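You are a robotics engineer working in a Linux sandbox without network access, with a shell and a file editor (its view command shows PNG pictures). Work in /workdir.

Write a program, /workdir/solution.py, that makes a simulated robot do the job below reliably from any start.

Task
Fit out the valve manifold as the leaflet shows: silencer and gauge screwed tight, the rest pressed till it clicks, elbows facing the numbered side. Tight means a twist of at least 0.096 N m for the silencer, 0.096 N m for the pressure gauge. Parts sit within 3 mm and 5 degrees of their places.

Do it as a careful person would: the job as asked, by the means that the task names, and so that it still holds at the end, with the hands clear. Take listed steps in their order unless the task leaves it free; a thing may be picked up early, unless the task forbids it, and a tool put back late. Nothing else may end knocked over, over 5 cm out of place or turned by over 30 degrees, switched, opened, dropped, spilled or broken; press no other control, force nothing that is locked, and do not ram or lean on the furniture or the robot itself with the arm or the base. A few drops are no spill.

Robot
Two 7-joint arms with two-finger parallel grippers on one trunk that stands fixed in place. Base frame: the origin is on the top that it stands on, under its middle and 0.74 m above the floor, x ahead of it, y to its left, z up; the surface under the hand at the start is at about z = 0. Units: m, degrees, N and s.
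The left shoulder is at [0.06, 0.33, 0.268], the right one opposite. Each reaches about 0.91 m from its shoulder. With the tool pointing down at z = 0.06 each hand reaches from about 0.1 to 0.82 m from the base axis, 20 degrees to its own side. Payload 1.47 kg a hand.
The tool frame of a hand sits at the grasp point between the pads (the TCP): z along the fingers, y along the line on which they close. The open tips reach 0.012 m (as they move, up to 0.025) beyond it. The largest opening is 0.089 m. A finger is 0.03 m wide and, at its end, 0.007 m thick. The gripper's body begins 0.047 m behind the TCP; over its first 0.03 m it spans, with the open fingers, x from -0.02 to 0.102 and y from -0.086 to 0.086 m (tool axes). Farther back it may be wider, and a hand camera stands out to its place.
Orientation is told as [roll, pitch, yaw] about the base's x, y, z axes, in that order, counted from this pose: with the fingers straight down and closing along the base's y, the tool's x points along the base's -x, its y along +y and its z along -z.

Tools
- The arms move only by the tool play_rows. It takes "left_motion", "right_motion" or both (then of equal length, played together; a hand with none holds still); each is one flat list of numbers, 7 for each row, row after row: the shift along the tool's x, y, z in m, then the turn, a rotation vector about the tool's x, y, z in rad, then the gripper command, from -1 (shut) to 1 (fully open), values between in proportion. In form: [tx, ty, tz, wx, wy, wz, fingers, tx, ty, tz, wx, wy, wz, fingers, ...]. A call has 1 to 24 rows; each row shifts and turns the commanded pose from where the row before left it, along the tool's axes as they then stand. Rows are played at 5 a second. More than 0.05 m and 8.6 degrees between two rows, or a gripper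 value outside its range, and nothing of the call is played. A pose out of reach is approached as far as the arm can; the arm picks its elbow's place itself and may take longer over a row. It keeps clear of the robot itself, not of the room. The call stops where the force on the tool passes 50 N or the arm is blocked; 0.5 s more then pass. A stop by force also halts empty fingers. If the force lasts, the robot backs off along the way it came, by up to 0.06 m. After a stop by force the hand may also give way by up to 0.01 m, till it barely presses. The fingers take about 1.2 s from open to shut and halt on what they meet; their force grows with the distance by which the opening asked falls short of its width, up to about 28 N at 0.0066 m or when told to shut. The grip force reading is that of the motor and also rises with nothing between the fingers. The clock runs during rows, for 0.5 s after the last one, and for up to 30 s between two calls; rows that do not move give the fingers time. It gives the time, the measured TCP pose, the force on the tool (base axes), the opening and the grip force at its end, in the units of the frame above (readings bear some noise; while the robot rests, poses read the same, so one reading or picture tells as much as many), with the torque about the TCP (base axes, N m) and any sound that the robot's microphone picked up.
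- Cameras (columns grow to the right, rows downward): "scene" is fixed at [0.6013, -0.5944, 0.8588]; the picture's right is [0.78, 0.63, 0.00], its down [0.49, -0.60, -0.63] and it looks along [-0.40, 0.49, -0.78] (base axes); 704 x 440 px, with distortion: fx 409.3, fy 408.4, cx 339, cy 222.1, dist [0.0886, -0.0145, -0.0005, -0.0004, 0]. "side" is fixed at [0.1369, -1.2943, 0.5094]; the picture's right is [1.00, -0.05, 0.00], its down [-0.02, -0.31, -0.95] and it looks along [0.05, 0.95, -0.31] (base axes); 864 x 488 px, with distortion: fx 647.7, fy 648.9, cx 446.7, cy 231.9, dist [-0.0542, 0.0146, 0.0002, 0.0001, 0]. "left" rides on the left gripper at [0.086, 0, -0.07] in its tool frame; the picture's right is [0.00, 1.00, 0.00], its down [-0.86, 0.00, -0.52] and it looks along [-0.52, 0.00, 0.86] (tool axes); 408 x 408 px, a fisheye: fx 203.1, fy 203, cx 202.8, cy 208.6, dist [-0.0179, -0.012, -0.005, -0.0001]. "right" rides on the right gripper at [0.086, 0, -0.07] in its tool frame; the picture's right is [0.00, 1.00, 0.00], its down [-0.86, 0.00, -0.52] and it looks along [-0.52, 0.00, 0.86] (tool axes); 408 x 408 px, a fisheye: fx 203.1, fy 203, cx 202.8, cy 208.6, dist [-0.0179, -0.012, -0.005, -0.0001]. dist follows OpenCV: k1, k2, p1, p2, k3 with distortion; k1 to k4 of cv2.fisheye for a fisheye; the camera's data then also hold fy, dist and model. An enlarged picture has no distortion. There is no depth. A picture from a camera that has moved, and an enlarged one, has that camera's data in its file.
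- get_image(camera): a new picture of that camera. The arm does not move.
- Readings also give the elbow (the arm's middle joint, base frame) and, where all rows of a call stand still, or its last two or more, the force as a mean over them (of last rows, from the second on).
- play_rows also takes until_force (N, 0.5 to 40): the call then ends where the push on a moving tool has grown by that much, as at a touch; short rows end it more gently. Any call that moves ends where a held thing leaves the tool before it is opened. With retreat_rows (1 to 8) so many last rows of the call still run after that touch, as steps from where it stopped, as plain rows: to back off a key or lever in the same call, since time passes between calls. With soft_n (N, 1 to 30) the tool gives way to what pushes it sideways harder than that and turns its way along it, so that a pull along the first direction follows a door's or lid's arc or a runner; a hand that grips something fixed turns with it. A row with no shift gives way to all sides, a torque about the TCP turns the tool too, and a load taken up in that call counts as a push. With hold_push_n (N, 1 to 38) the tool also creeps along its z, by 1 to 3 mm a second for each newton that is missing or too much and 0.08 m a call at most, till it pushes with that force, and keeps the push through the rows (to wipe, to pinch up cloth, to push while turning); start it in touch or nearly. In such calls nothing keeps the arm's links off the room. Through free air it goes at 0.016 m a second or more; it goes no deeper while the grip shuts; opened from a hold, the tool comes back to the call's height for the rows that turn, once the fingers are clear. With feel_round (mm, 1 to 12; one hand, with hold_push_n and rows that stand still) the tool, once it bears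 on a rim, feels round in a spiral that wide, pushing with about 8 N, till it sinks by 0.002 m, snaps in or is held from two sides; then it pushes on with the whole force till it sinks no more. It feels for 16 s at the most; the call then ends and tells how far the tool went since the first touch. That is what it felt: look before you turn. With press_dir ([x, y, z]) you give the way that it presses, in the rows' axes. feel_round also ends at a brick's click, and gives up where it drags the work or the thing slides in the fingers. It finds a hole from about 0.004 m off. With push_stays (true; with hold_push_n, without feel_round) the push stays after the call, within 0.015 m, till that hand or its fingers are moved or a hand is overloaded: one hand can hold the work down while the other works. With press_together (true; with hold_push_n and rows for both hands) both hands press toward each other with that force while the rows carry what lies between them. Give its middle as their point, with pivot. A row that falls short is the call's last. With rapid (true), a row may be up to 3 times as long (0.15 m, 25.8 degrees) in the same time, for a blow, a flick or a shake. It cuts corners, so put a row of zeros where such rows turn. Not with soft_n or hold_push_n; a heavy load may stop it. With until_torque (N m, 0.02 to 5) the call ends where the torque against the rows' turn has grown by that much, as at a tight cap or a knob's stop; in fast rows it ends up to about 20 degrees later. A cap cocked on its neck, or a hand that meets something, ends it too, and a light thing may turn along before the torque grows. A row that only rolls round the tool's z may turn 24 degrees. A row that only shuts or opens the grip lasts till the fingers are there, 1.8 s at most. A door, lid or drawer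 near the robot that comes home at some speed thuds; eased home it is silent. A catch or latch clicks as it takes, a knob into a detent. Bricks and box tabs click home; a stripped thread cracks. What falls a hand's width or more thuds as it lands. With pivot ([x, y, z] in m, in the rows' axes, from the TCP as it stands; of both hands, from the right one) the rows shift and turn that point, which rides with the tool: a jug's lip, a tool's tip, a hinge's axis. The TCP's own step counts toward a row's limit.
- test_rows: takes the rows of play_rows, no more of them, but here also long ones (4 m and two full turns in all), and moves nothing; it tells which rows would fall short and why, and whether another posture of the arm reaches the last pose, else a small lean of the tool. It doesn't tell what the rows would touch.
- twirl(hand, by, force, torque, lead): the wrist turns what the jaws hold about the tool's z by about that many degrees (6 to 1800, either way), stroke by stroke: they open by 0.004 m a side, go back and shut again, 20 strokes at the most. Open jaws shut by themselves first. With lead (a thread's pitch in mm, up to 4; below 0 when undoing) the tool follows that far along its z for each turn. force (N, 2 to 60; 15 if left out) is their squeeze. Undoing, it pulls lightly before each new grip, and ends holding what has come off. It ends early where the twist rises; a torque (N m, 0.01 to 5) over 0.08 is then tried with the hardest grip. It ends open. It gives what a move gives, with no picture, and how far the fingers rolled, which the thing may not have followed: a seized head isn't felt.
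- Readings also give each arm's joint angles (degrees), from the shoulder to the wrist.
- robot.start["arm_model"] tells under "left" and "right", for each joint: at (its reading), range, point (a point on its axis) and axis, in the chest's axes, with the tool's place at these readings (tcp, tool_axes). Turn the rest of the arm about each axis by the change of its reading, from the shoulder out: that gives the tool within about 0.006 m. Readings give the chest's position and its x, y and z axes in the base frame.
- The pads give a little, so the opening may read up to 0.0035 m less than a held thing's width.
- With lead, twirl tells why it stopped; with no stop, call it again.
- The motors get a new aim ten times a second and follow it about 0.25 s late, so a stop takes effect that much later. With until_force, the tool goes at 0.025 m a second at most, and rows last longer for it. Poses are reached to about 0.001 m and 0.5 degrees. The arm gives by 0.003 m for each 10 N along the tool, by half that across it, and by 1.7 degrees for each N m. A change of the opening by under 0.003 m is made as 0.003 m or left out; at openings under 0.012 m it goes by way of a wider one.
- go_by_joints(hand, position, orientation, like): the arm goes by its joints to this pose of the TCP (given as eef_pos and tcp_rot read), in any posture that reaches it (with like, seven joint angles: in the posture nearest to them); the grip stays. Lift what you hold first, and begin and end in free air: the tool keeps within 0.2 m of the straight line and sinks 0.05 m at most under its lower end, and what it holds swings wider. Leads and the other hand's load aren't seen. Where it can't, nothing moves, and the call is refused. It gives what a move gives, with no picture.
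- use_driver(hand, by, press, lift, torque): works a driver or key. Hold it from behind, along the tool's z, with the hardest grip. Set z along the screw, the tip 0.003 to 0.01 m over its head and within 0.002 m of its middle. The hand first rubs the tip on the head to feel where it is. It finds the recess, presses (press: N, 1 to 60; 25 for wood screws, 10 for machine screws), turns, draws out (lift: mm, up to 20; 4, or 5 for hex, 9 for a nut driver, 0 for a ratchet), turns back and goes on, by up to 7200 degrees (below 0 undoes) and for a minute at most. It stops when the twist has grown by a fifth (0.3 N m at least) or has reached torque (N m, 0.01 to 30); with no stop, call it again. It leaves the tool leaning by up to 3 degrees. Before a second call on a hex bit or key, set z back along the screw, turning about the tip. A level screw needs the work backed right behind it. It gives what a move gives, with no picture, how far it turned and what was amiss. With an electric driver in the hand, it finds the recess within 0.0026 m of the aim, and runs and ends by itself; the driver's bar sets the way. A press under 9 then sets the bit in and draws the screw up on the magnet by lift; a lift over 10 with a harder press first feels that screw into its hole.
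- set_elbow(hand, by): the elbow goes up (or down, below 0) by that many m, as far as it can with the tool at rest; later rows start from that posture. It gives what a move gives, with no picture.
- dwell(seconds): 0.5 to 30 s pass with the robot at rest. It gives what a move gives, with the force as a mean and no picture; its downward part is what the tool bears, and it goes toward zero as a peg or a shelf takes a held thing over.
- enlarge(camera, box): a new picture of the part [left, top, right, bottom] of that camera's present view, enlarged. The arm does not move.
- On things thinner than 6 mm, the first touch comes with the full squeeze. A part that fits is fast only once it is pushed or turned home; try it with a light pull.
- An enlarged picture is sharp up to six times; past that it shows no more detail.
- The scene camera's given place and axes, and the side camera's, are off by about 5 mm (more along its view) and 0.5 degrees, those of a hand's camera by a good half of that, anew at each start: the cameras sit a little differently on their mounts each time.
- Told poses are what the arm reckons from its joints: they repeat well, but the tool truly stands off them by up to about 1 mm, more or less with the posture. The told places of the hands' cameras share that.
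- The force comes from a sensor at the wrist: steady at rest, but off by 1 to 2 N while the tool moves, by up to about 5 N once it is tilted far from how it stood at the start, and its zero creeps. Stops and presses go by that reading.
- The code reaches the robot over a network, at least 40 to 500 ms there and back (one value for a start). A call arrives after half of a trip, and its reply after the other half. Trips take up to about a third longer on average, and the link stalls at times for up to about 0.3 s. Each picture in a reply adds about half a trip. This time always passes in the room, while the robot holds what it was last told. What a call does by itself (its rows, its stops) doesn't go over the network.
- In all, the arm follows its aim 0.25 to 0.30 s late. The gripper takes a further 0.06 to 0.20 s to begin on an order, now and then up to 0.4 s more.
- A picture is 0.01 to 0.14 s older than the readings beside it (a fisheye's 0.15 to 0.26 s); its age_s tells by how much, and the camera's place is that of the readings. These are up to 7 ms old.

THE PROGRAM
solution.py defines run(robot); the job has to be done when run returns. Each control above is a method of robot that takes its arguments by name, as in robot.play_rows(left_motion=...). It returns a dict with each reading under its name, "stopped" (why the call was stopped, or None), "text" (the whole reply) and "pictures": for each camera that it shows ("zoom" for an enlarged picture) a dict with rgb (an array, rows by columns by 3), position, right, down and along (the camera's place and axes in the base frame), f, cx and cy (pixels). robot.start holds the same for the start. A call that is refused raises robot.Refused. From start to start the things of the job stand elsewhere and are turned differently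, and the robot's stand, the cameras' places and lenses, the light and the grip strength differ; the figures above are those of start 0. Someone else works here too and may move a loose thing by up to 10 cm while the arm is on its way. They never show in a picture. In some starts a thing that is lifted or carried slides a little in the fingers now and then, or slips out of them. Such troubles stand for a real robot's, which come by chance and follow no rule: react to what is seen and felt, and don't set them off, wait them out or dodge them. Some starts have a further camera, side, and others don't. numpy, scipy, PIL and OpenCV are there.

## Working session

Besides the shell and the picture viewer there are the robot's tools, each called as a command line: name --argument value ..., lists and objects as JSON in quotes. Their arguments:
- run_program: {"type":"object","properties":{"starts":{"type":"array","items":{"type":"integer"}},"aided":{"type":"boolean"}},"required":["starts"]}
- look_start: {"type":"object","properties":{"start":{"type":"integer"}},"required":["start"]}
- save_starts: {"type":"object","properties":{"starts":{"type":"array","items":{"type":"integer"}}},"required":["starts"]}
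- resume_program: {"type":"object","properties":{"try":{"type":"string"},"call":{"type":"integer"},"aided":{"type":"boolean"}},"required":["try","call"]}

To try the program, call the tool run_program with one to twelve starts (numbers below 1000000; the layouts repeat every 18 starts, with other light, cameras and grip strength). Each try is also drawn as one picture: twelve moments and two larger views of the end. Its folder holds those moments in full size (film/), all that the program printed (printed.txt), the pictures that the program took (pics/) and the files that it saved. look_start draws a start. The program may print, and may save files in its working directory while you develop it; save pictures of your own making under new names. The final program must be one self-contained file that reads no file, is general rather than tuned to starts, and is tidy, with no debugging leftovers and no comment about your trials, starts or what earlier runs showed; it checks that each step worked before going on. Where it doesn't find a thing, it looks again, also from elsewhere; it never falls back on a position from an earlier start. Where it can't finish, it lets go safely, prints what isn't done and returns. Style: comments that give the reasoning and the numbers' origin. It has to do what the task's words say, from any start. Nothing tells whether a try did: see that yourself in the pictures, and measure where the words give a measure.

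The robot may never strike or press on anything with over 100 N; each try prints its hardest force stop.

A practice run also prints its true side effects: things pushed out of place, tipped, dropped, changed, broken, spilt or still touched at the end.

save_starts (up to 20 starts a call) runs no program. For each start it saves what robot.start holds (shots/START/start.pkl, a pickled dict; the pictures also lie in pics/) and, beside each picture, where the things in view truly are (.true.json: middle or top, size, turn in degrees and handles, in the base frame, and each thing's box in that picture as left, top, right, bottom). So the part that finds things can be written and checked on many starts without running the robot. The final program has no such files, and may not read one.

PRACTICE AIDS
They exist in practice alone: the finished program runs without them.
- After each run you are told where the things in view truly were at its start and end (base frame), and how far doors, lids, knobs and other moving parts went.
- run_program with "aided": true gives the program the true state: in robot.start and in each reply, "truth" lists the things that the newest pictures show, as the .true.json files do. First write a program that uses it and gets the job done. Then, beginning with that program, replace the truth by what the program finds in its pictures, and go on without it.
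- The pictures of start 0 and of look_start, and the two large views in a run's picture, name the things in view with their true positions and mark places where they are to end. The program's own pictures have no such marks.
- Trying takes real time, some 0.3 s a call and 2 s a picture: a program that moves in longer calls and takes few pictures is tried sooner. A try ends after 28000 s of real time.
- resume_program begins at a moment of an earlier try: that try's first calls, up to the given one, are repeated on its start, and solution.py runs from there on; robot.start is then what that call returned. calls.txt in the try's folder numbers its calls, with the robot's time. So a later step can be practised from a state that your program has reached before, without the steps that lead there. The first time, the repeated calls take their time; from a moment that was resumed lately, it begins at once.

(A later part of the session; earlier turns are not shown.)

look_start --start 1

```text
t: 0.0
left_eef_pos: [0.3837, 0.259, 0.3401]
left_tcp_rot: [0.0, 0.0, 0.1]
left_contact_force: [0.0, 0.0, 0.0]
left_torque: [0.0, 0.0, 0.0]
left_grip_width: 0.0887
left_grasp_force: 0.1
left_joint angles: [66.5, -39.3, -37.4, 124.1, -22.6, 89.0, -143.7]
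left_elbow: [0.028, 0.483, 0.5209]
right_eef_pos: [0.4623, -0.0218, 0.3195]
right_tcp_rot: [0.0, 0.0, 0.0]
right_contact_force: [0.0, 0.0, 0.0]
right_torque: [0.0, 0.0, 0.0]
right_grip_width: 0.0887
right_grasp_force: 0.1
right_joint angles: [24.9, 5.5, 13.3, 95.5, -1.3, 79.1, -141.6]
right_elbow: [0.1271, -0.286, 0.555]
chest position: [0.0, 0.0001, 0.268]
chest axes: [[1.0, 0.0004, 0.0], [-0.0004, 1.0, 0.0], [0.0, 0.0, 1.0]]
pictures: runs/002_start1/pics/000_scene.png, runs/002_start1/pics/000_right.png, runs/002_start1/pics/000_left.png, runs/002_start1/pics/000_side.png
```

```bash
mkdir -p /workdir/dev; cd /workdir; cat > dev/base.py <<'EOF'
import math, time, pickle
import numpy as np
import cv2
from scipy.spatial.transform import Rotation as Rot

R0 = np.diag([-1.0, 1.0, -1.0])
def rpy2R(rpy): return Rot.from_euler('xyz', rpy, degrees=True).as_matrix() @ R0
def R2rpy(R): return Rot.from_matrix(R @ R0).as_euler('xyz', degrees=True)

class B:
    def __init__(s, robot):
        s.r = robot; s.last = robot.start; s.grip = {'left':1.0,'right':1.0}; s.n=0
    def pose(s, h):
        return np.array(s.last[h+'_eef_pos']), rpy2R(s.last[h+'_tcp_rot'])
    def rows(s, p0, Ra, p1, Rb, g, step=0.045, ang=8.0, nmin=1):
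        rv = Rot.from_matrix(Ra.T @ Rb).as_rotvec()
        n = max(nmin, int(math.ceil(max(np.linalg.norm(p1-p0)/step, np.degrees(np.linalg.norm(rv))/ang))))
        out=[]; R=Ra
        for i in range(n):
            out.append(list(R.T @ ((p1-p0)/n)) + list(rv/n) + [g])
            R = R @ Rot.from_rotvec(rv/n).as_matrix()
        return out
    def play(s, h, rows, **kw):
        for i in range(0, len(rows), 24):
            s.last = s.r.play_rows(**{h+'_motion':[float(x) for r in rows[i:i+24] for x in r]}, **kw)
            if s.last['stopped']: print('STOP', s.last['stopped']); break
        return s.last
    def move(s, h, p, R=None, g=None, step=0.045, **kw):
        p0,Ra = s.pose(h)
        if g is not None: s.grip[h]=g
        return s.play(h, s.rows(p0,Ra,np.array(p,float),Ra if R is None else R,s.grip[h],step), **kw)
    def save(s, name, pic):
        pickle.dump(pic, open(name+'.pkl','wb'))
        cv2.imwrite(name+'.png', pic['rgb'][...,::-1])
EOF
cat > dev/e1.py <<'EOF'
def run(robot):
    b=B(robot)
    T={t['name']:t for t in robot.start['truth']} if isinstance(robot.start['truth'],list) else robot.start['truth']
    print(robot.start['truth'])
    r=b.move('left',[0.3,0.42,0.3])
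    print(r['text']); print(r.keys(), r['pictures'].keys())
    r=b.move('right',[0.40,-0.05,0.22],rpy2R([0,-25,0]))
    print(r['text'])
    r=robot.get_image(camera='right'); print(r['text']); b.save('leaf',r['pictures']['right'])
    r=robot.enlarge(camera='right',box=[70,70,340,340]); print(r['text']); b.save('leafz',r['pictures']['zoom'])
    print({k:(v if k!='rgb' else v.shape) for k,v in r['pictures']['zoom'].items()})
    for i,box in enumerate([[100,100,200,200],[200,100,300,200],[100,190,200,290],[200,190,300,290]]):
        r=robot.enlarge(camera='right',box=box); b.save('leafz%d'%i,r['pictures']['zoom'])
        print({k:(v if k!='rgb' else v.shape) for k,v in r['pictures']['zoom'].items()})
    r=b.move('right',[0.40,-0.0,0.25],rpy2R([0,25,0]))
    r=robot.get_image(camera='right'); b.save('man',r['pictures']['right'])
    r=robot.enlarge(camera='right',box=[100,100,310,310]); b.save('manz',r['pictures']['zoom'])
EOF
cat dev/base.py dev/e1.py > solution.py
```

```text
(no output)
```

run_program --starts '[1]' --aided true

```text
start 1: the program ran to its end; ended at 12 s after 11 calls; force stops 0; side effects: none; picture: runs/003_start1/film.png
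truly, at the start (base frame, m): solenoid valve middle [0.264, 0.325, 0.01], turned -72.0 degrees; solenoid valve middle [0.161, 0.446, 0.01], turned 17.0 degrees; solenoid valve middle [0.433, 0.263, 0.01], turned 130.0 degrees; blanking plate middle [0.457, 0.458, 0.009], turned -76.0 degrees; solenoid valve middle [0.458, 0.126, 0.01], turned 98.0 degrees; elbow fitting middle [0.171, 0.076, 0.007], turned 97.0 degrees; elbow fitting middle [0.547, -0.317, 0.007], turned 22.0 degrees; elbow fitting middle [0.203, -0.366, 0.007], turned 40.0 degrees; elbow fitting middle [0.457, -0.045, 0.007], turned 122.0 degrees; port stopper middle [0.203, 0.02, 0.007], turned 46.0 degrees; pressure gauge middle [0.41, -0.131, 0.02], turned -70.0 degrees; silencer middle [0.219, -0.021, 0.008], turned 143.0 degrees; leaflet middle [0.65, -0.063, 0.133], turned -91.0 degrees
truly, at the end (base frame, m): solenoid valve middle [0.264, 0.325, 0.01], turned -72.0 degrees; solenoid valve middle [0.161, 0.446, 0.01], turned 17.0 degrees; solenoid valve middle [0.433, 0.263, 0.01], turned 130.0 degrees; blanking plate middle [0.457, 0.458, 0.009], turned -76.0 degrees; solenoid valve middle [0.458, 0.126, 0.01], turned 98.0 degrees; elbow fitting middle [0.171, 0.076, 0.007], turned 97.0 degrees; elbow fitting middle [0.547, -0.317, 0.007], turned 22.0 degrees; elbow fitting middle [0.203, -0.366, 0.007], turned 40.0 degrees; elbow fitting middle [0.457, -0.045, 0.007], turned 122.0 degrees; port stopper middle [0.203, 0.02, 0.007], turned 46.0 degrees; pressure gauge middle [0.41, -0.131, 0.02], turned -70.0 degrees; silencer middle [0.219, -0.021, 0.008], turned 143.0 degrees; leaflet middle [0.65, -0.063, 0.133], turned -91.0 degrees
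f_pos', 'left_tcp_rot', 'left_contact_force', 'left_torque', 'left_grip_width', 'left_grasp_force', 'left_joint angles', 'left_elbow', 'right_eef_pos', 'right_tcp_rot', 'right_contact_force', 'right_torque', 'right_grip_width', 'right_grasp_force', 'right_joint angles', 'right_elbow', "left joints allow a turn about the tool's z of", 'chest position', 'chest axes', 'truth', 'pictures']) dict_keys([])
t: 4.3
left_eef_pos: [0.3004, 0.4191, 0.3]
left_tcp_rot: [0.0, 0.0, 0.1]
left_contact_force: [0.2, -0.1, 0.0]
left_torque: [0.02, 0.03, 0.01]
left_grip_width: 0.0887
left_grasp_force: 0.0
left_joint angles: [48.6, -67.0, -38.1, 138.5, -35.2, 100.8, -155.9]
left_elbow: [-0.083, 0.541, 0.4211]
right_eef_pos: [0.4003, -0.0499, 0.2205]
right_tcp_rot: [-0.2, -25.0, 0.3]
right_contact_force: [0.1, -0.1, -0.1]
right_torque: [0.01, 0.02, -0.01]
right_grip_width: 0.0887
right_grasp_force: 0.0
right_joint angles: [25.3, -16.9, 19.6, 141.5, -19.4, 38.1, -121.6]
right_elbow: [0.0179, -0.3301, 0.5631]
right joints allow a turn about the tool's z of: [350.0, -60.0]
chest position: [0.0, 0.0001, 0.268]
chest axes: [[1.0, -0.0001, 0.0], [0.0001, 1.0, 0.0], [0.0, 0.0, 1.0]]
taken
0.95 times; it has an f, cx and cy of its own
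{'position': array([ 0.2914, -0.0497,  0.2476]), 'right': array([-0.0035,  1.    , -0.0032]), 'down': array([0.5594, 0.0046, 0.8289]), 'along': array([ 0.8289,  0.0011, -0.5594]), 'f': 193.7, 'cx': 198.2, 'cy': 212.9, 'age_s': 0.185, 'rgb': (408, 408, 3)}
{'position': array([ 0.2914, -0.0497,  0.2476]), 'right': array([-0.0035,  1.    , -0.0032]), 'down': array([0.5594, 0.0046, 0.8289]), 'along': array([ 0.8289,  0.0011, -0.5594]), 'f': 647.0, 'cx': 414.3, 'cy': 435.1, 'age_s': 0.191, 'rgb': (408, 408, 3)}
{'position': array([ 0.2914, -0.0497,  0.2476]), 'right': array([-0.0035,  1.    , -0.0032]), 'down': array([0.5593, 0.0046, 0.8289]), 'along': array([ 0.8289,  0.0011, -0.5593]), 'f': 656.1, 'cx': 14.1, 'cy': 435.5, 'age_s': 0.166, 'rgb': (408, 408, 3)}
{'position': array([ 0.2914, -0.0497,  0.2476]), 'right': array([-0.0035,  1.    , -0.0032]), 'down': array([0.5593, 0.0046, 0.8289]), 'along': array([ 0.8289,  0.0011, -0.5593]), 'f': 698.2, 'cx': 417.6, 'cy': 73.5, 'age_s': 0.168, 'rgb': (408, 408, 3)}
{'position': array([ 0.2914, -0.0497,  0.2476]), 'right': array([-0.0035,  1.    , -0.0032]), 'down': array([0.5593, 0.0046, 0.8289]), 'along': array([ 0.8289,  0.0011, -0.5593]), 'f': 711.3, 'cx': 10.3, 'cy': 73.0, 'age_s': 0.184, 'rgb': (408, 408, 3)}
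```

```bash
cd /workdir; ls runs/003_start1 runs/003_start1/*/; head -c 2500 runs/003_start1/printed.txt; cat runs/003_start1/calls.txt
cat > dev/mont.py <<'EOF'
import sys
from PIL import Image
# usage: mont.py out cols scale rot files...
out,cols,scale,rot=sys.argv[1],int(sys.argv[2]),float(sys.argv[3]),int(sys.argv[4])
ims=[Image.open(f).convert('RGB') for f in sys.argv[5:]]
ims=[i.rotate(rot,expand=True).resize((int(i.width*scale),int(i.height*scale)),Image.LANCZOS) for i in ims]
w=max(i.width for i in ims);h=max(i.height for i in ims)
W=Image.new('RGB',(w*cols,h*((len(ims)+cols-1)//cols)))
for k,i in enumerate(ims): W.paste(i,((k%cols)*w,(k//cols)*h))
W.save(out)
EOF
cd runs/003_start1; python3 ../../dev/mont.py /tmp/a.png 2 1.8 180 leafz3.png leafz2.png leafz1.png leafz0.png;  python3 ../../dev/mont.py /tmp/b.png 2 1.5 180 leaf.png leafz.png man.png manz.png
```

```text
runs/003_start1:
calls.txt
film
film.png
leaf.pkl
leaf.png
leafz.pkl
leafz.png
leafz0.pkl
leafz0.png
leafz1.pkl
leafz1.png
leafz2.pkl
leafz2.png
leafz3.pkl
leafz3.png
man.pkl
man.png
manz.pkl
manz.png
pics
printed.txt
solution.py

runs/003_start1/film/:
00_0s.png
01_0s.png
02_5s.png
03_5s.png
04_5s.png
05_5s.png
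06_11s.png
07_11s.png
08_11s.png
09_11s.png
10_12s.png
11_12s.png

runs/003_start1/pics/:
000_left.json
000_left.png
000_right.json
000_right.png
000_scene.json
000_scene.png
000_side.json
000_side.png
003_right.json
003_right.png
004_zoom.json
004_zoom.png
006_zoom.json
006_zoom.png
007_zoom.json
007_zoom.png
008_zoom.json
008_zoom.png
009_zoom.json
009_zoom.png
011_right.json
011_right.png
013_zoom.json
013_zoom.png
[{'name': 'solenoid valve', 'centre': [0.264, 0.325, 0.01], 'size': [0.02, 0.072, 0.046], 'yaw': -72.0, 'tilt': 90, 'foot_top_z': [0.0, 0.02]}, {'name': 'solenoid valve', 'centre': [0.161, 0.446, 0.01], 'size': [0.02, 0.072, 0.046], 'yaw': 17.0, 'tilt': 90, 'foot_top_z': [0.0, 0.02]}, {'name': 'solenoid valve', 'centre': [0.433, 0.263, 0.01], 'size': [0.02, 0.072, 0.046], 'yaw': 130.0, 'tilt': 90, 'foot_top_z': [0.0, 0.02]}, {'name': 'blanking plate', 'centre': [0.457, 0.458, 0.009], 'size': [0.02, 0.072, 0.018], 'yaw': -76.0, 'tilt': 0, 'foot_top_z': [0.0, 0.018]}, {'name': 'solenoid valve', 'centre': [0.458, 0.126, 0.01], 'size': [0.02, 0.072, 0.046], 'yaw': 98.0, 'tilt': 90, 'foot_top_z': [0.0, 0.02]}, {'name': 'elbow fitting', 'centre': [0.171, 0.076, 0.007], 'size': [0.014, 0.029, 0.042], 'yaw': 97.0, 'tilt': 90, 'foot_top_z': [0.0, 0.014]}, {'name': 'elbow fitting', 'centre': [0.547, -0.317, 0.007], 'size': [0.014, 0.029, 0.042], 'yaw': 22.0, 'tilt': 90, 'foot_top_z': [0.0, 0.014]}, {'name': 'elbow fitting', 'centre': [0.203, -0.366, 0.007], 'size': [0.014, 0.029, 0.042], 'yaw': 40.0, 'tilt': 90, 'foot_top_z': [0.0, 0.014]}, {'name': 'elbow fitting', 'centre': [0.457, -0.045, 0.007], 'size': [0.014, 0.029, 0.042], 'yaw': 122.0, 'tilt': 90, 'foot_top_z': [0.0, 0.014]}, {'name': 'port stopper', 'centre': [0.203, 0.02, 0.007], 'size': [0.014, 0.014, 0.034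], 'yaw': 46.0, 'tilt': 90, 'foot_top_z': [0.0, 0.014]}, {'name': 'pressure gauge', 'centre': [0.41, -0.131, 0.02], 'size': [0.04, 0.04, 0.039], 'yaw': -70.0, 'tilt': 0, 'foot_top_z': [0.0, 0.039]}, {'name': 'silencer', 'centre': [0.219, -0.021, 0.008], 'size': [0.02, 0.017, 0.044], 'yaw': 143.0, 'tilt': 92, 'foot_top_z': [-0.001, 0.018]}, {'name': 'leaflet', 'centre': [0.65, -0.063, 0.133], 'size': [0.42, 0.193, 0.265], 'yaw': -91.0, 'tilt': 0, 'foot_top_z': [0.0, 0.265]}]
t: 2.6
left_eef_pos: [0.3005, 0.4191, 0.3]
left_tcp_rot: [0.0, 0.1, 0.1]
left_contact_force: [0.1, 0.0, 0.2]
left_torque: [0.02, 0.02, 0.01]
left_grip_width: 0.0887
left_grasp_force: 0.1
left_joint angles: [48.6, -66.9, -38.1, 138.5, -35.2, 100.8, -155.9]
left_elbow: [-0.083, 0.541, 0.4211]
right_eef_pos: [0.4623, -0.022, 0.3193]
right_tcp_rot: [0.0, 0.0, 0.0]
right_contact_force: [0.0, 0.0, 0.1]
right_torque: [0.0, 0.01, -0.01]
right_grip_width: 0.0887
right_grasp_force: 0.1
right_joint angles: [24.9, 5.5, 13.3, 95.5, -1.3, 79.1, -141.6]
right_elbow: [0.1271, -0.286, 0.555]
left joints allow a turn about the tool's z of: [70.0, -3601 2.6 s play_rows
2 4.3 s play_rows
3 4.8 s get_image
4 5.5 s enlarge
5 6.0 s enlarge
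6 6.6 s enlarge
7 7.2 s enlarge
8 7.8 s enlarge
9 10.3 s play_rows
10 10.7 s get_image
11 11.2 s enlarge
```

View /tmp/a.png

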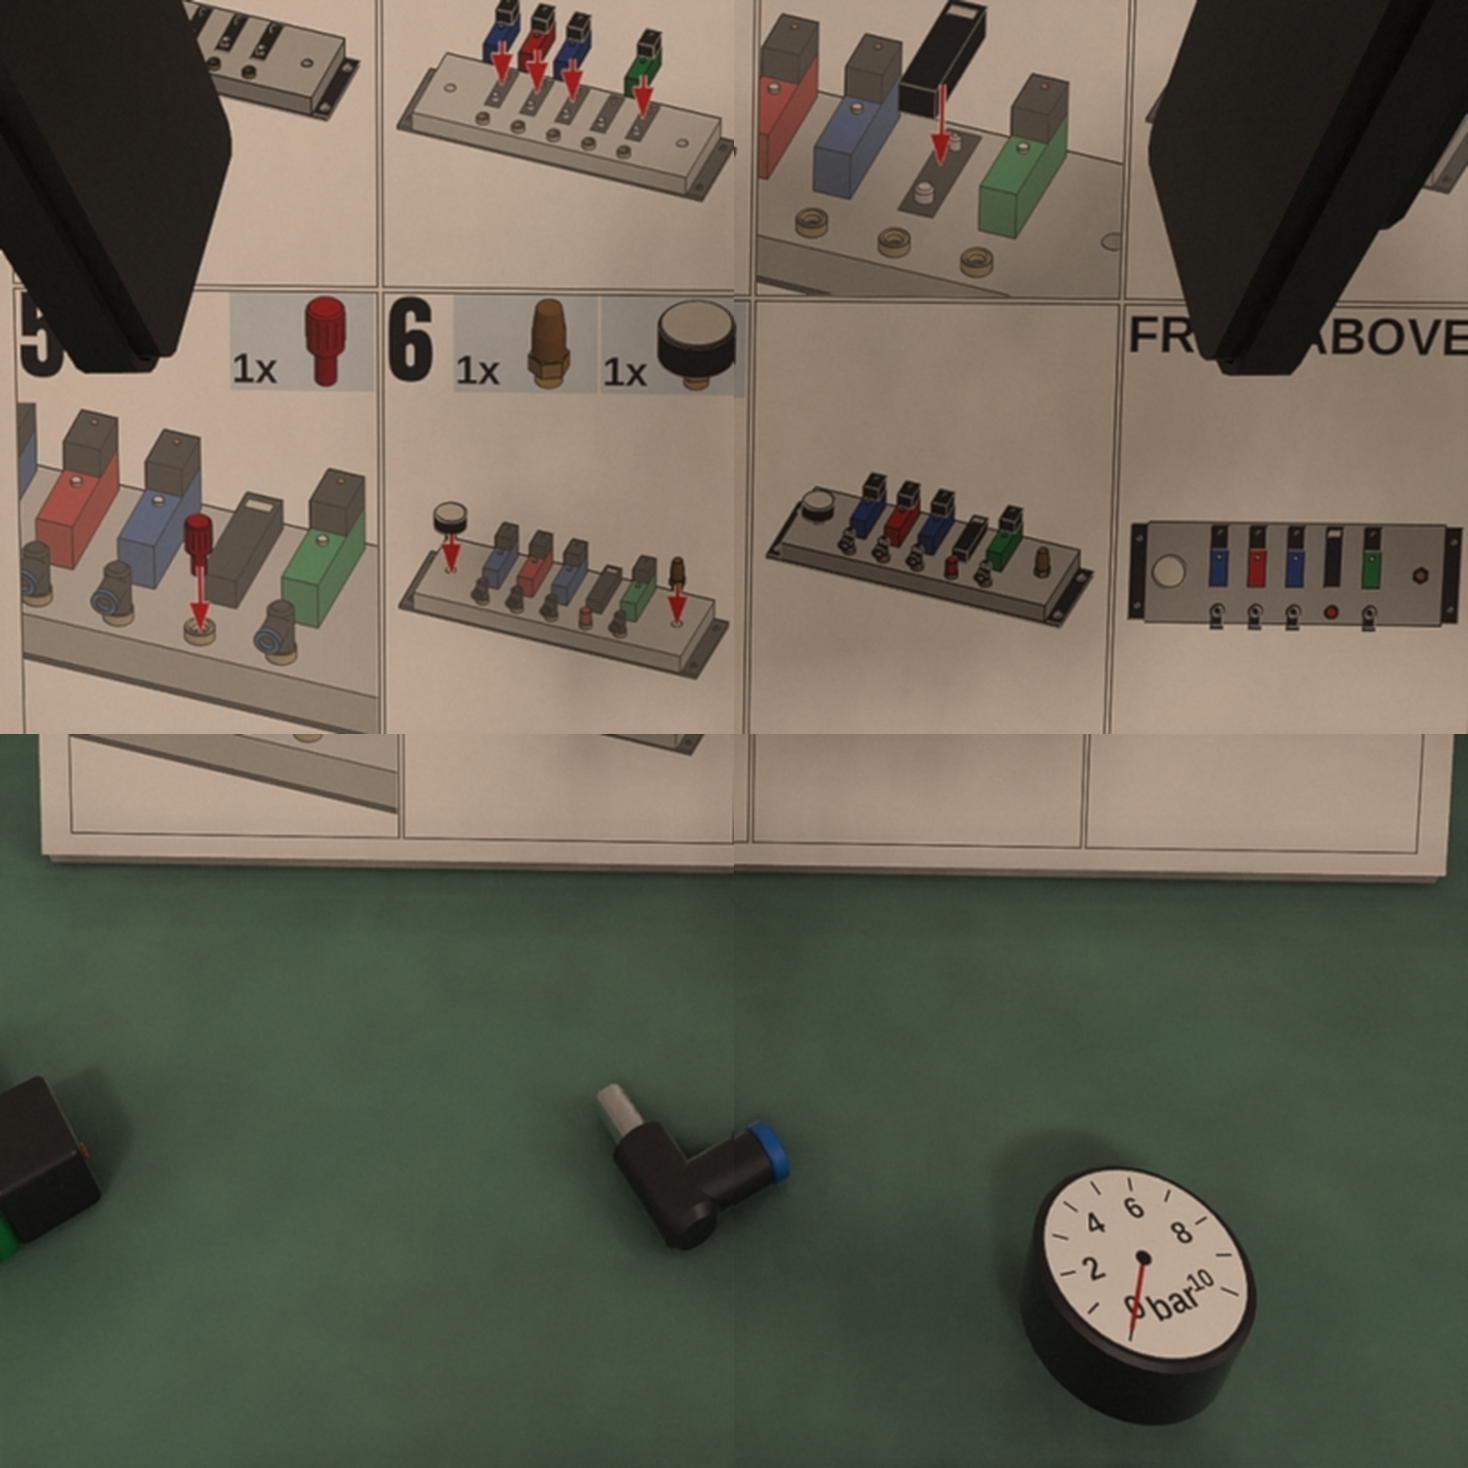

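View /tmp/b.png

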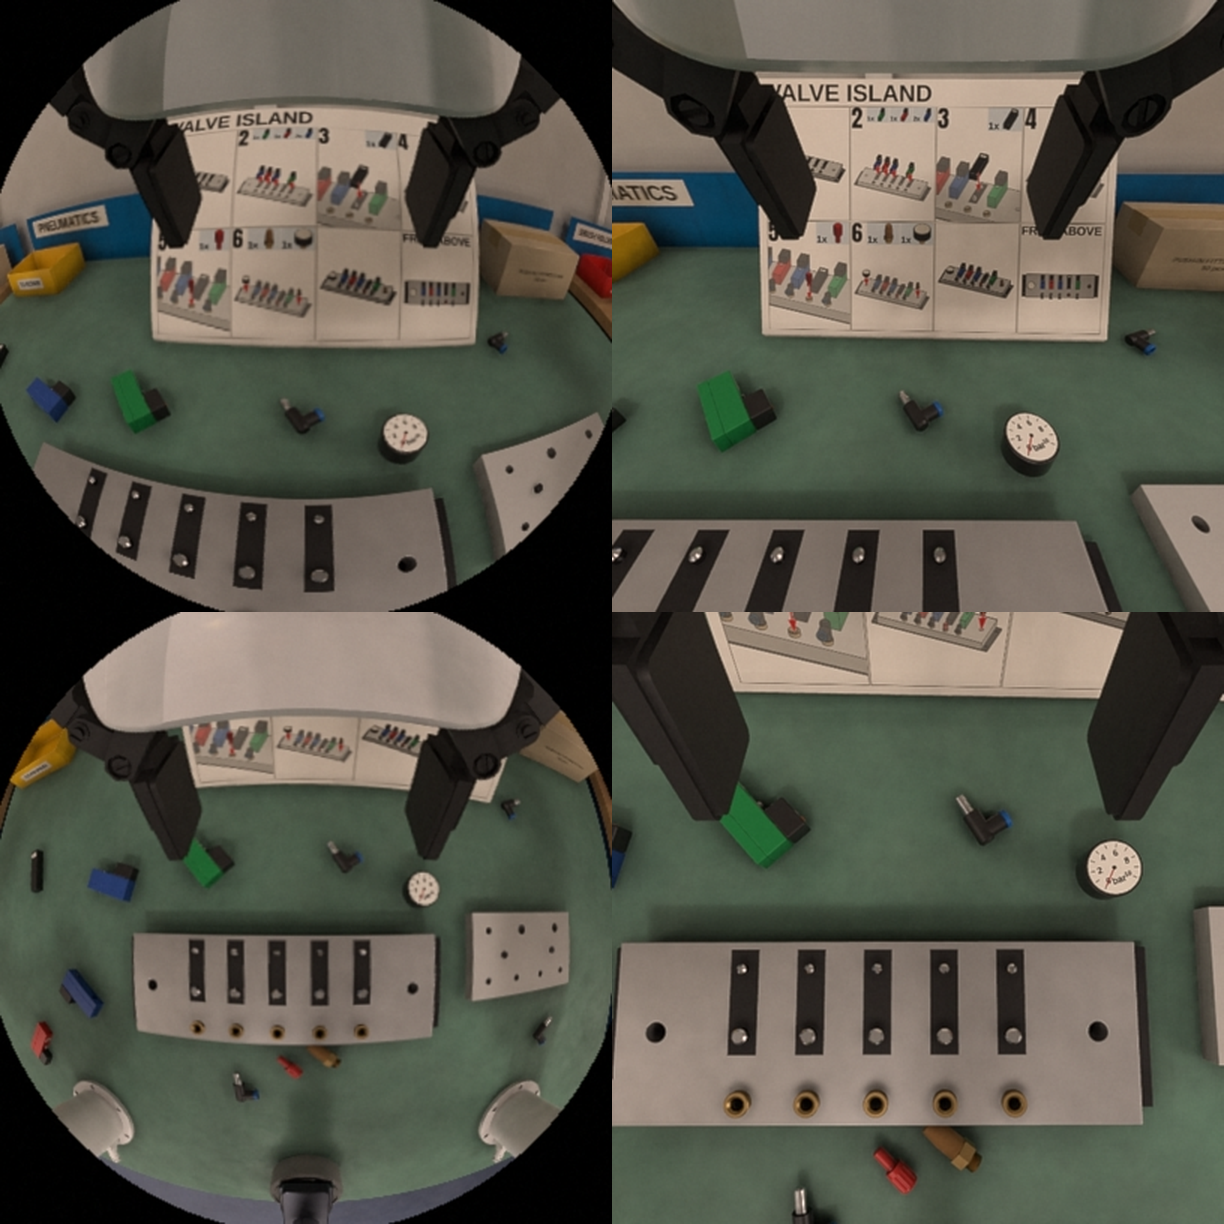

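View /workdir/runs/003_start1/film.png

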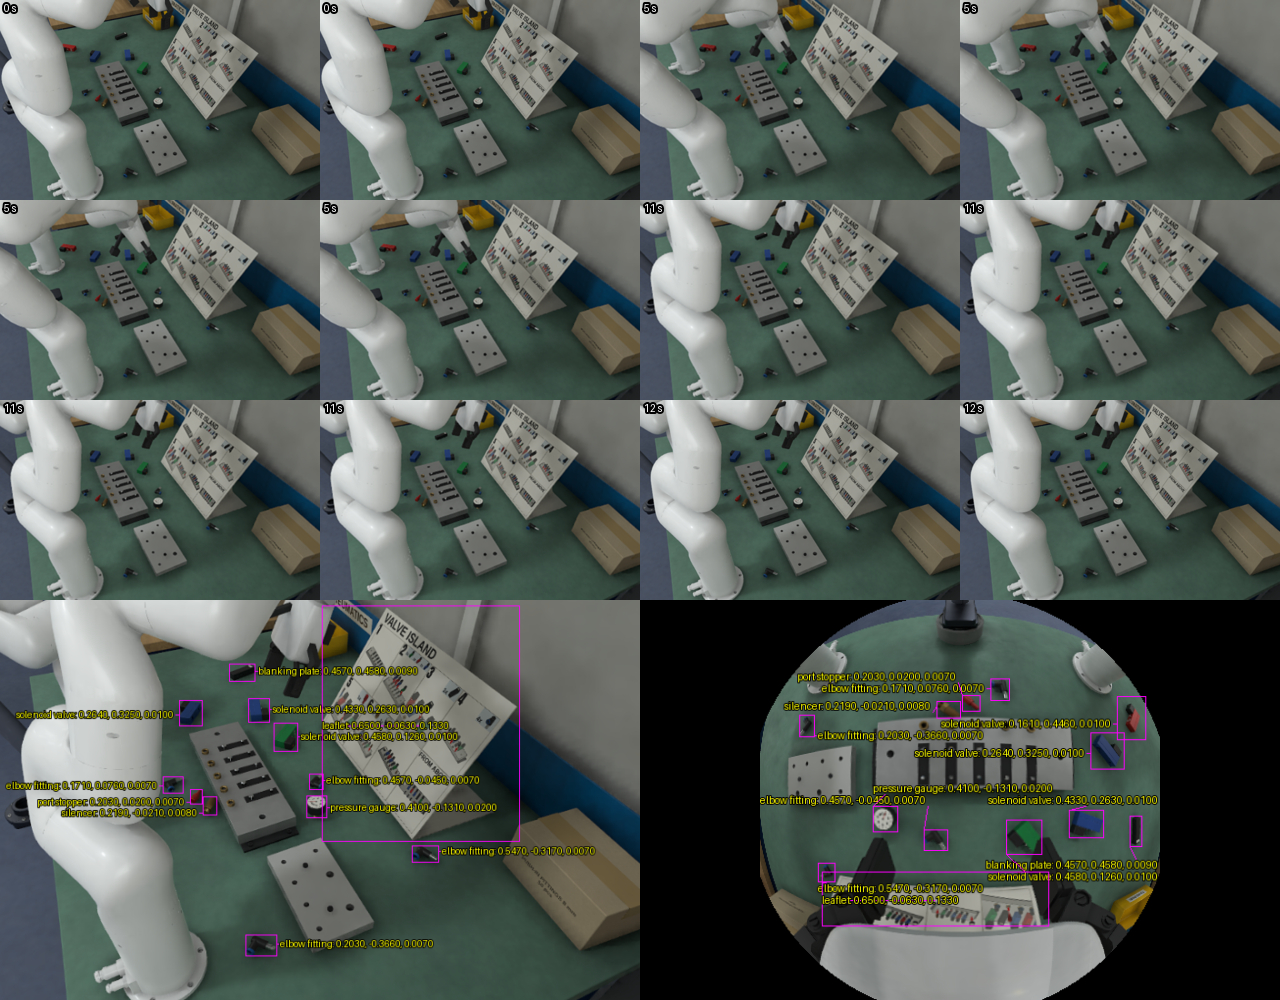

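```bash
cd /workdir; cat > dev/cam.py <<'EOF'
import numpy as np, cv2
def project(pic, P):
    P=np.asarray(P,float); d=P-pic['position']
    x=d@pic['right']; y=d@pic['down']; z=d@pic['along']
    m=pic.get('model'); fy=pic.get('fy',pic['f'])
    if m=='fisheye':
        r=np.hypot(x,y)+1e-12; th=np.arctan2(r,z); k=pic['dist']
        td=th*(1+k[0]*th**2+k[1]*th**4+k[2]*th**6+k[3]*th**8); u=td*x/r; v=td*y/r
    else:
        u=x/z; v=y/z
        if m=='radial':
            k1,k2,p1,p2,k3=pic['dist']; r2=u*u+v*v; s=1+k1*r2+k2*r2**2+k3*r2**3
            u,v=u*s+2*p1*u*v+p2*(r2+2*u*u), v*s+p1*(r2+2*v*v)+2*p2*u*v
    return np.stack([pic['f']*u+pic['cx'], fy*v+pic['cy']],-1)
def warp(pic, o, ex, ey, w, h):
    jj,ii=np.meshgrid(np.arange(w),np.arange(h))
    P=o+jj[...,None]*ex+ii[...,None]*ey
    uv=project(pic,P).astype(np.float32)
    return cv2.remap(pic['rgb'],uv[...,0],uv[...,1],cv2.INTER_CUBIC)
EOF
python3 -c "
import sys; sys.path.insert(0,'dev')
from cam import *; import pickle,json,glob
ims=[]
for s in range(18):
    d=pickle.load(open(f'shots/{s}/start.pkl','rb'))
    L=[t for f in glob.glob(f'shots/{s}/pics/*.true.json') for t in json.load(open(f))['things'] if t['name']=='leaflet'][0]
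    a=np.radians(L['yaw']); ex=np.array([np.cos(a),np.sin(a),0]); ey=np.array([-np.sin(a),np.cos(a),0])
    c=np.array(L['centre']); 
    bot=c-ey*0.0965; bot[2]=0; top=c+ey*0.07; top[2]=0.265
    cam='right' if s not in (11,15) else 'left'
    ims.append(warp(d['pictures'][cam],(bot+(top-bot)*0.6)-ex*0.23,ex*0.001,(bot-top)/np.linalg.norm(bot-top)*0.001,460,200))
cv2.imwrite('/tmp/a.png',np.vstack([np.hstack(ims[i*3:i*3+3]) for i in range(6)])[...,::-1])
"
```

```text
(no output)
```

View /tmp/a.png

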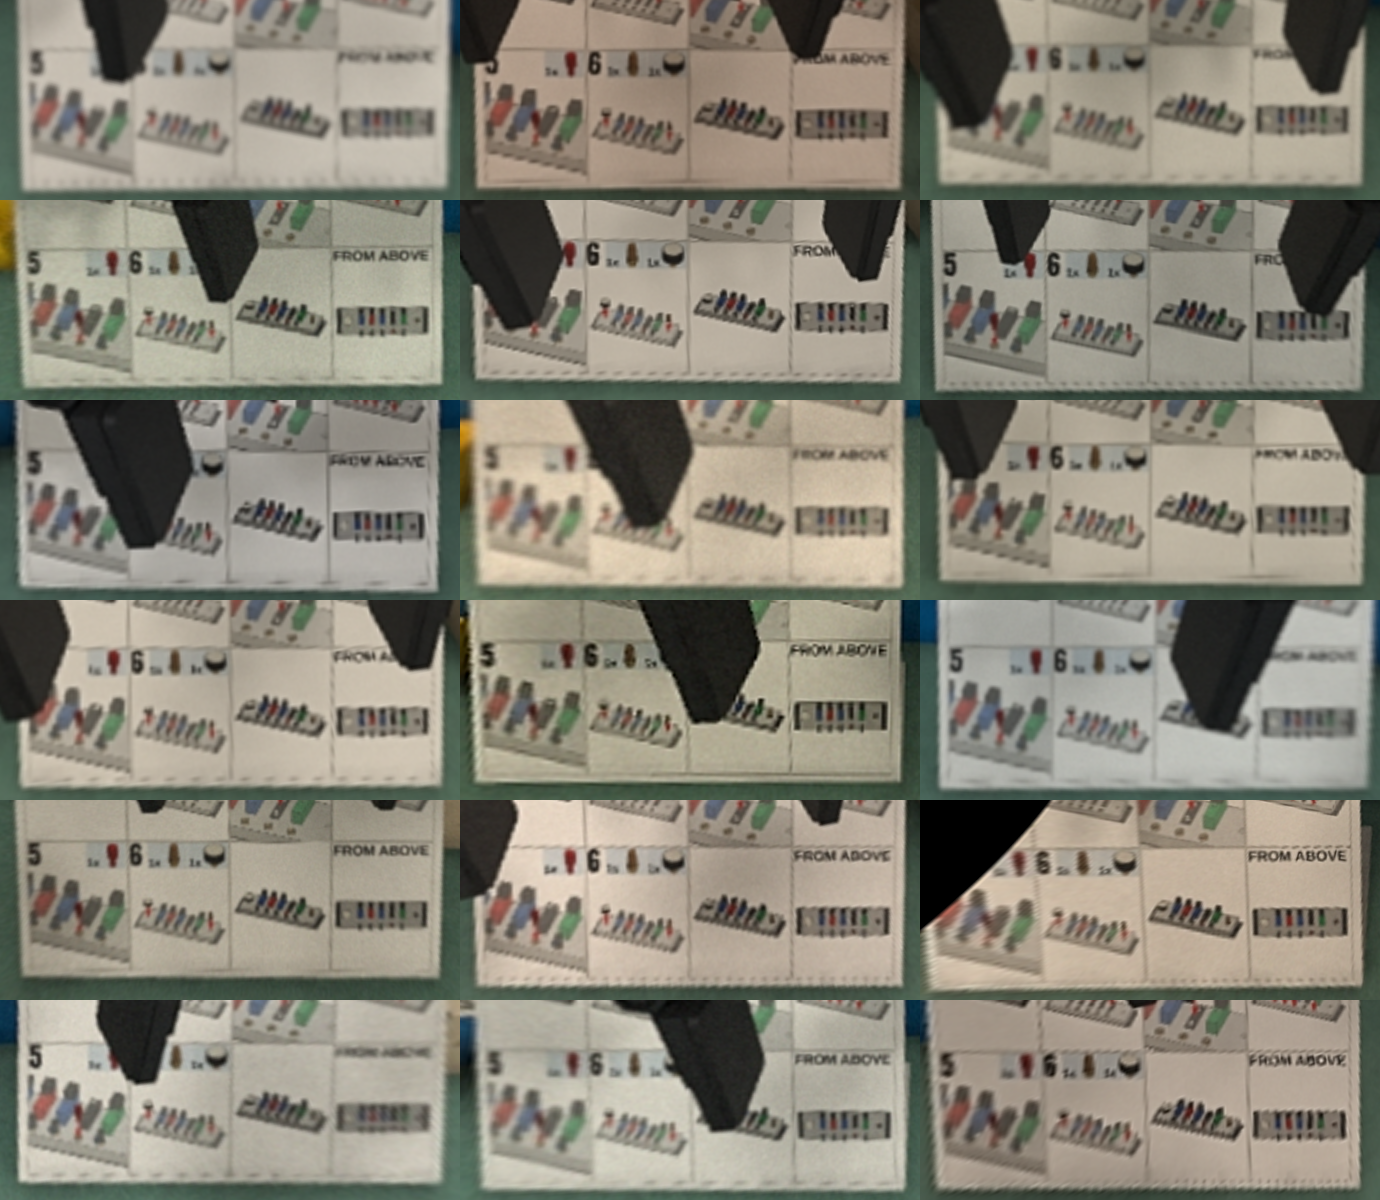

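```bash
cd /workdir; cat > dev/base2.py <<'EOF'
def cam_in_tool(st,h):
    p=np.array(st[h+'_eef_pos']); R=rpy2R(st[h+'_tcp_rot']); c=st['pictures'][h]
    return R.T@(c['position']-p), R.T@np.stack([c['right'],c['down'],c['along']],1)
def camnow(b,h):
    t,C=cam_in_tool(b.r.start,h); p,R=b.pose(h); c=dict(b.r.start['pictures'][h]); M=R@C
    c.update(position=p+R@t,right=M[:,0],down=M[:,1],along=M[:,2]); return c
def zoom(b,h,P,half,name):
    c=camnow(b,h); P=np.array(P,float); uv=project(c,P); d=np.linalg.norm(P-c['position']); s=max(20,c['f']*half/d)
    box=[int(max(0,uv[0]-s)),int(max(0,uv[1]-s)),int(min(407,uv[0]+s)),int(min(407,uv[1]+s))]
    r=b.r.enlarge(camera=h,box=box); b.save(name,r['pictures']['zoom']); print(name,box,r['pictures']['zoom']['f']); return r['pictures']['zoom']
def view(b,h,P,dist,rpy):
    # camera axis through P
    R=rpy2R(rpy); t,C=cam_in_tool(b.r.start,h)
    a=R@np.array([-0.34,0,0.94])
    b.move(h,np.array(P)-a*dist-R@t,R)
    print(b.last[h+'_eef_pos'],b.last[h+'_tcp_rot'],b.last[h+'_joint angles'])
EOF
cat > dev/e2.py <<'EOF'
def run(robot):
    b=B(robot)
    r=b.move('left',[0.3,0.42,0.3])
    r=b.move('right',[0.40,-0.05,0.22],rpy2R([0,-40,0]))
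    r=b.move('right',[0.40,-0.05,0.28],rpy2R([0,-30,0]))
    zoom(b,'right',[0.66,0.0,0.2],0.07,'l2');zoom(b,'right',[0.66,-0.1,0.2],0.07,'l3')
    r=b.move('right',[0.40,-0.2,0.28],rpy2R([0,-30,0]))
    zoom(b,'right',[0.66,-0.21,0.2],0.07,'l4'); zoom(b,'right',[0.62,-0.21,0.07],0.06,'l8')
    view(b,'right',[0.31,0.03,0.04],0.25,[0,20,0])
    zoom(b,'right',[0.31,0.03,0.04],0.07,'m0'); zoom(b,'right',[0.31,0.03,0.04],0.19,'m1')
    view(b,'right',[0.31,-0.08,0.04],0.25,[0,20,0])
    zoom(b,'right',[0.31,-0.08,0.04],0.07,'m2')
    view(b,'right',[0.31,-0.29,0.03],0.25,[0,20,0])
    zoom(b,'right',[0.31,-0.29,0.03],0.10,'h0')
    view(b,'right',[0.26,0.0,0.02],0.25,[0,-25,0])
    zoom(b,'right',[0.26,0.0,0.02],0.06,'m3'); zoom(b,'right',[0.26,0.03,0.02],0.17,'m4')
    view(b,'right',[0.21,0.0,0.01],0.2,[0,20,0])
    zoom(b,'right',[0.21,0.0,0.01],0.04,'sil')
    view(b,'right',[0.457,-0.045,0.01],0.2,[0,20,0])
    zoom(b,'right',[0.457,-0.045,0.01],0.035,'elb')
    zoom(b,'right',[0.41,-0.131,0.02],0.035,'gau')
    view(b,'right',[0.41,-0.131,0.02],0.25,[0,20,0])
    b.move('right',[0.3,-0.3,0.3],rpy2R([0,0,0]))
    view(b,'left',[0.433,0.263,0.01],0.2,[0,20,0])
    zoom(b,'left',[0.433,0.263,0.01],0.05,'v0')
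    zoom(b,'left',[0.458,0.126,0.01],0.05,'v1')
    zoom(b,'left',[0.264,0.325,0.01],0.05,'v2')
    view(b,'left',[0.457,0.458,0.01],0.2,[0,20,0])
    zoom(b,'left',[0.457,0.458,0.01],0.05,'p0')
    zoom(b,'left',[0.433,0.263,0.01],0.05,'v3')
    zoom(b,'left',[0.264,0.325,0.01],0.05,'v4')
    zoom(b,'left',[0.161,0.446,0.01],0.05,'v5')
EOF
cat dev/base.py dev/cam.py dev/base2.py dev/e2.py > solution.py
```

```text
(no output)
```

run_program --starts '[1]' --aided true

```text
start 1: the program ran to its end; ended at 44 s after 34 calls; force stops 0; side effects: none; picture: runs/004_start1/film.png
truly, at the start (base frame, m): solenoid valve middle [0.264, 0.325, 0.01], turned -72.0 degrees; solenoid valve middle [0.161, 0.446, 0.01], turned 17.0 degrees; solenoid valve middle [0.433, 0.263, 0.01], turned 130.0 degrees; blanking plate middle [0.457, 0.458, 0.009], turned -76.0 degrees; solenoid valve middle [0.458, 0.126, 0.01], turned 98.0 degrees; elbow fitting middle [0.171, 0.076, 0.007], turned 97.0 degrees; elbow fitting middle [0.547, -0.317, 0.007], turned 22.0 degrees; elbow fitting middle [0.203, -0.366, 0.007], turned 40.0 degrees; elbow fitting middle [0.457, -0.045, 0.007], turned 122.0 degrees; port stopper middle [0.203, 0.02, 0.007], turned 46.0 degrees; pressure gauge middle [0.41, -0.131, 0.02], turned -70.0 degrees; silencer middle [0.219, -0.021, 0.008], turned 143.0 degrees; leaflet middle [0.65, -0.063, 0.133], turned -91.0 degrees
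truly, at the end (base frame, m): solenoid valve middle [0.264, 0.325, 0.01], turned -72.0 degrees; solenoid valve middle [0.161, 0.446, 0.01], turned 17.0 degrees; solenoid valve middle [0.433, 0.263, 0.01], turned 130.0 degrees; blanking plate middle [0.457, 0.458, 0.009], turned -76.0 degrees; solenoid valve middle [0.458, 0.126, 0.01], turned 98.0 degrees; elbow fitting middle [0.171, 0.076, 0.007], turned 97.0 degrees; elbow fitting middle [0.547, -0.317, 0.007], turned 22.0 degrees; elbow fitting middle [0.203, -0.366, 0.007], turned 40.0 degrees; elbow fitting middle [0.457, -0.045, 0.007], turned 122.0 degrees; port stopper middle [0.203, 0.02, 0.007], turned 46.0 degrees; pressure gauge middle [0.41, -0.131, 0.02], turned -70.0 degrees; silencer middle [0.219, -0.021, 0.008], turned 143.0 degrees; bench bin middle [0.725, 0.54, 0.03], turned -87.0 degrees
l2 [191, 220, 265, 294] 994.8
l3 [138, 220, 212, 294] 989.9
l4 [161, 222, 235, 296] 1013.0
l8 [168, 159, 228, 219] 1341.0
[0.3681, 0.0298, 0.1935] [-0.1, 19.9, 0.2] [40.3, 13.8, 3.1, 104.5, 13.0, 76.8, -141.5]
m0 [146, 111, 260, 225] 645.0
m1 [48, 14, 357, 323] 95.1
[0.3674, -0.0805, 0.1937] [0.2, 19.7, 0.2] [33.7, 1.1, -0.7, 120.2, 11.0, 75.7, -151.6]
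m2 [145, 112, 259, 226] 646.3
[0.3681, -0.2902, 0.1848] [-0.3, 20.2, -0.5] [20.4, -11.5, -13.7, 134.4, -0.3, 76.8, -172.1]
h0 [122, 88, 283, 250] 415.8
[0.1921, -0.0006, 0.1706] [0.2, -25.1, 0.1] [32.0, -31.6, 48.1, 152.4, -2.0, 43.6, -102.0]
m3 [153, 119, 251, 217] 767.7
m4 [89, 31, 363, 305] 128.4
[0.2679, -0.0009, 0.1141] [0.1, 20.2, 0.1] [27.2, 4.3, 22.9, 131.7, 16.2, 58.5, -140.0]
sil [162, 129, 243, 210] 952.7
[0.5142, -0.0449, 0.1139] [-0.1, 19.8, -0.1] [17.7, 34.0, 13.6, 88.6, 2.2, 75.4, -150.6]
elb [166, 134, 238, 205] 1081.4
gau [83, 93, 149, 159] 784.6
[0.4686, -0.1322, 0.1742] [0.2, 20.0, -0.1] [10.0, 14.9, 13.2, 106.1, 4.7, 77.7, -158.3]
[0.49, 0.2645, 0.1145] [0.2, 20.3, 0.2] [128.0, -38.9, -110.4, 111.2, -30.3, 77.9, -147.9]
v0 [151, 118, 252, 220] 739.8
v1 [40, 154, 123, 238] 586.5
v2 [217, 0, 292, 73] 198.0
[0.515, 0.459, 0.1146] [-0.3, 19.7, -0.4] [115.2, -41.5, -116.3, 102.0, -36.9, 82.9, -168.5]
p0 [152, 116, 254, 218] 732.6
v3 [11, 122, 84, 194] 384.1
v4 [68, 1, 134, 67] 239.3
v5 [165, 0, 222, 12] 786.5
```

```bash
cd /workdir/runs/004_start1; python3 ../../dev/mont.py /tmp/a.png 3 1.15 180 l2.png l3.png l4.png l8.png m0.png m2.png h0.png m3.png m4.png;  python3 ../../dev/mont.py /tmp/b.png 3 1.15 180 sil.png elb.png gau.png v0.png v1.png v2.png p0.png v3.png v4.png
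```

```text
(no output)
```

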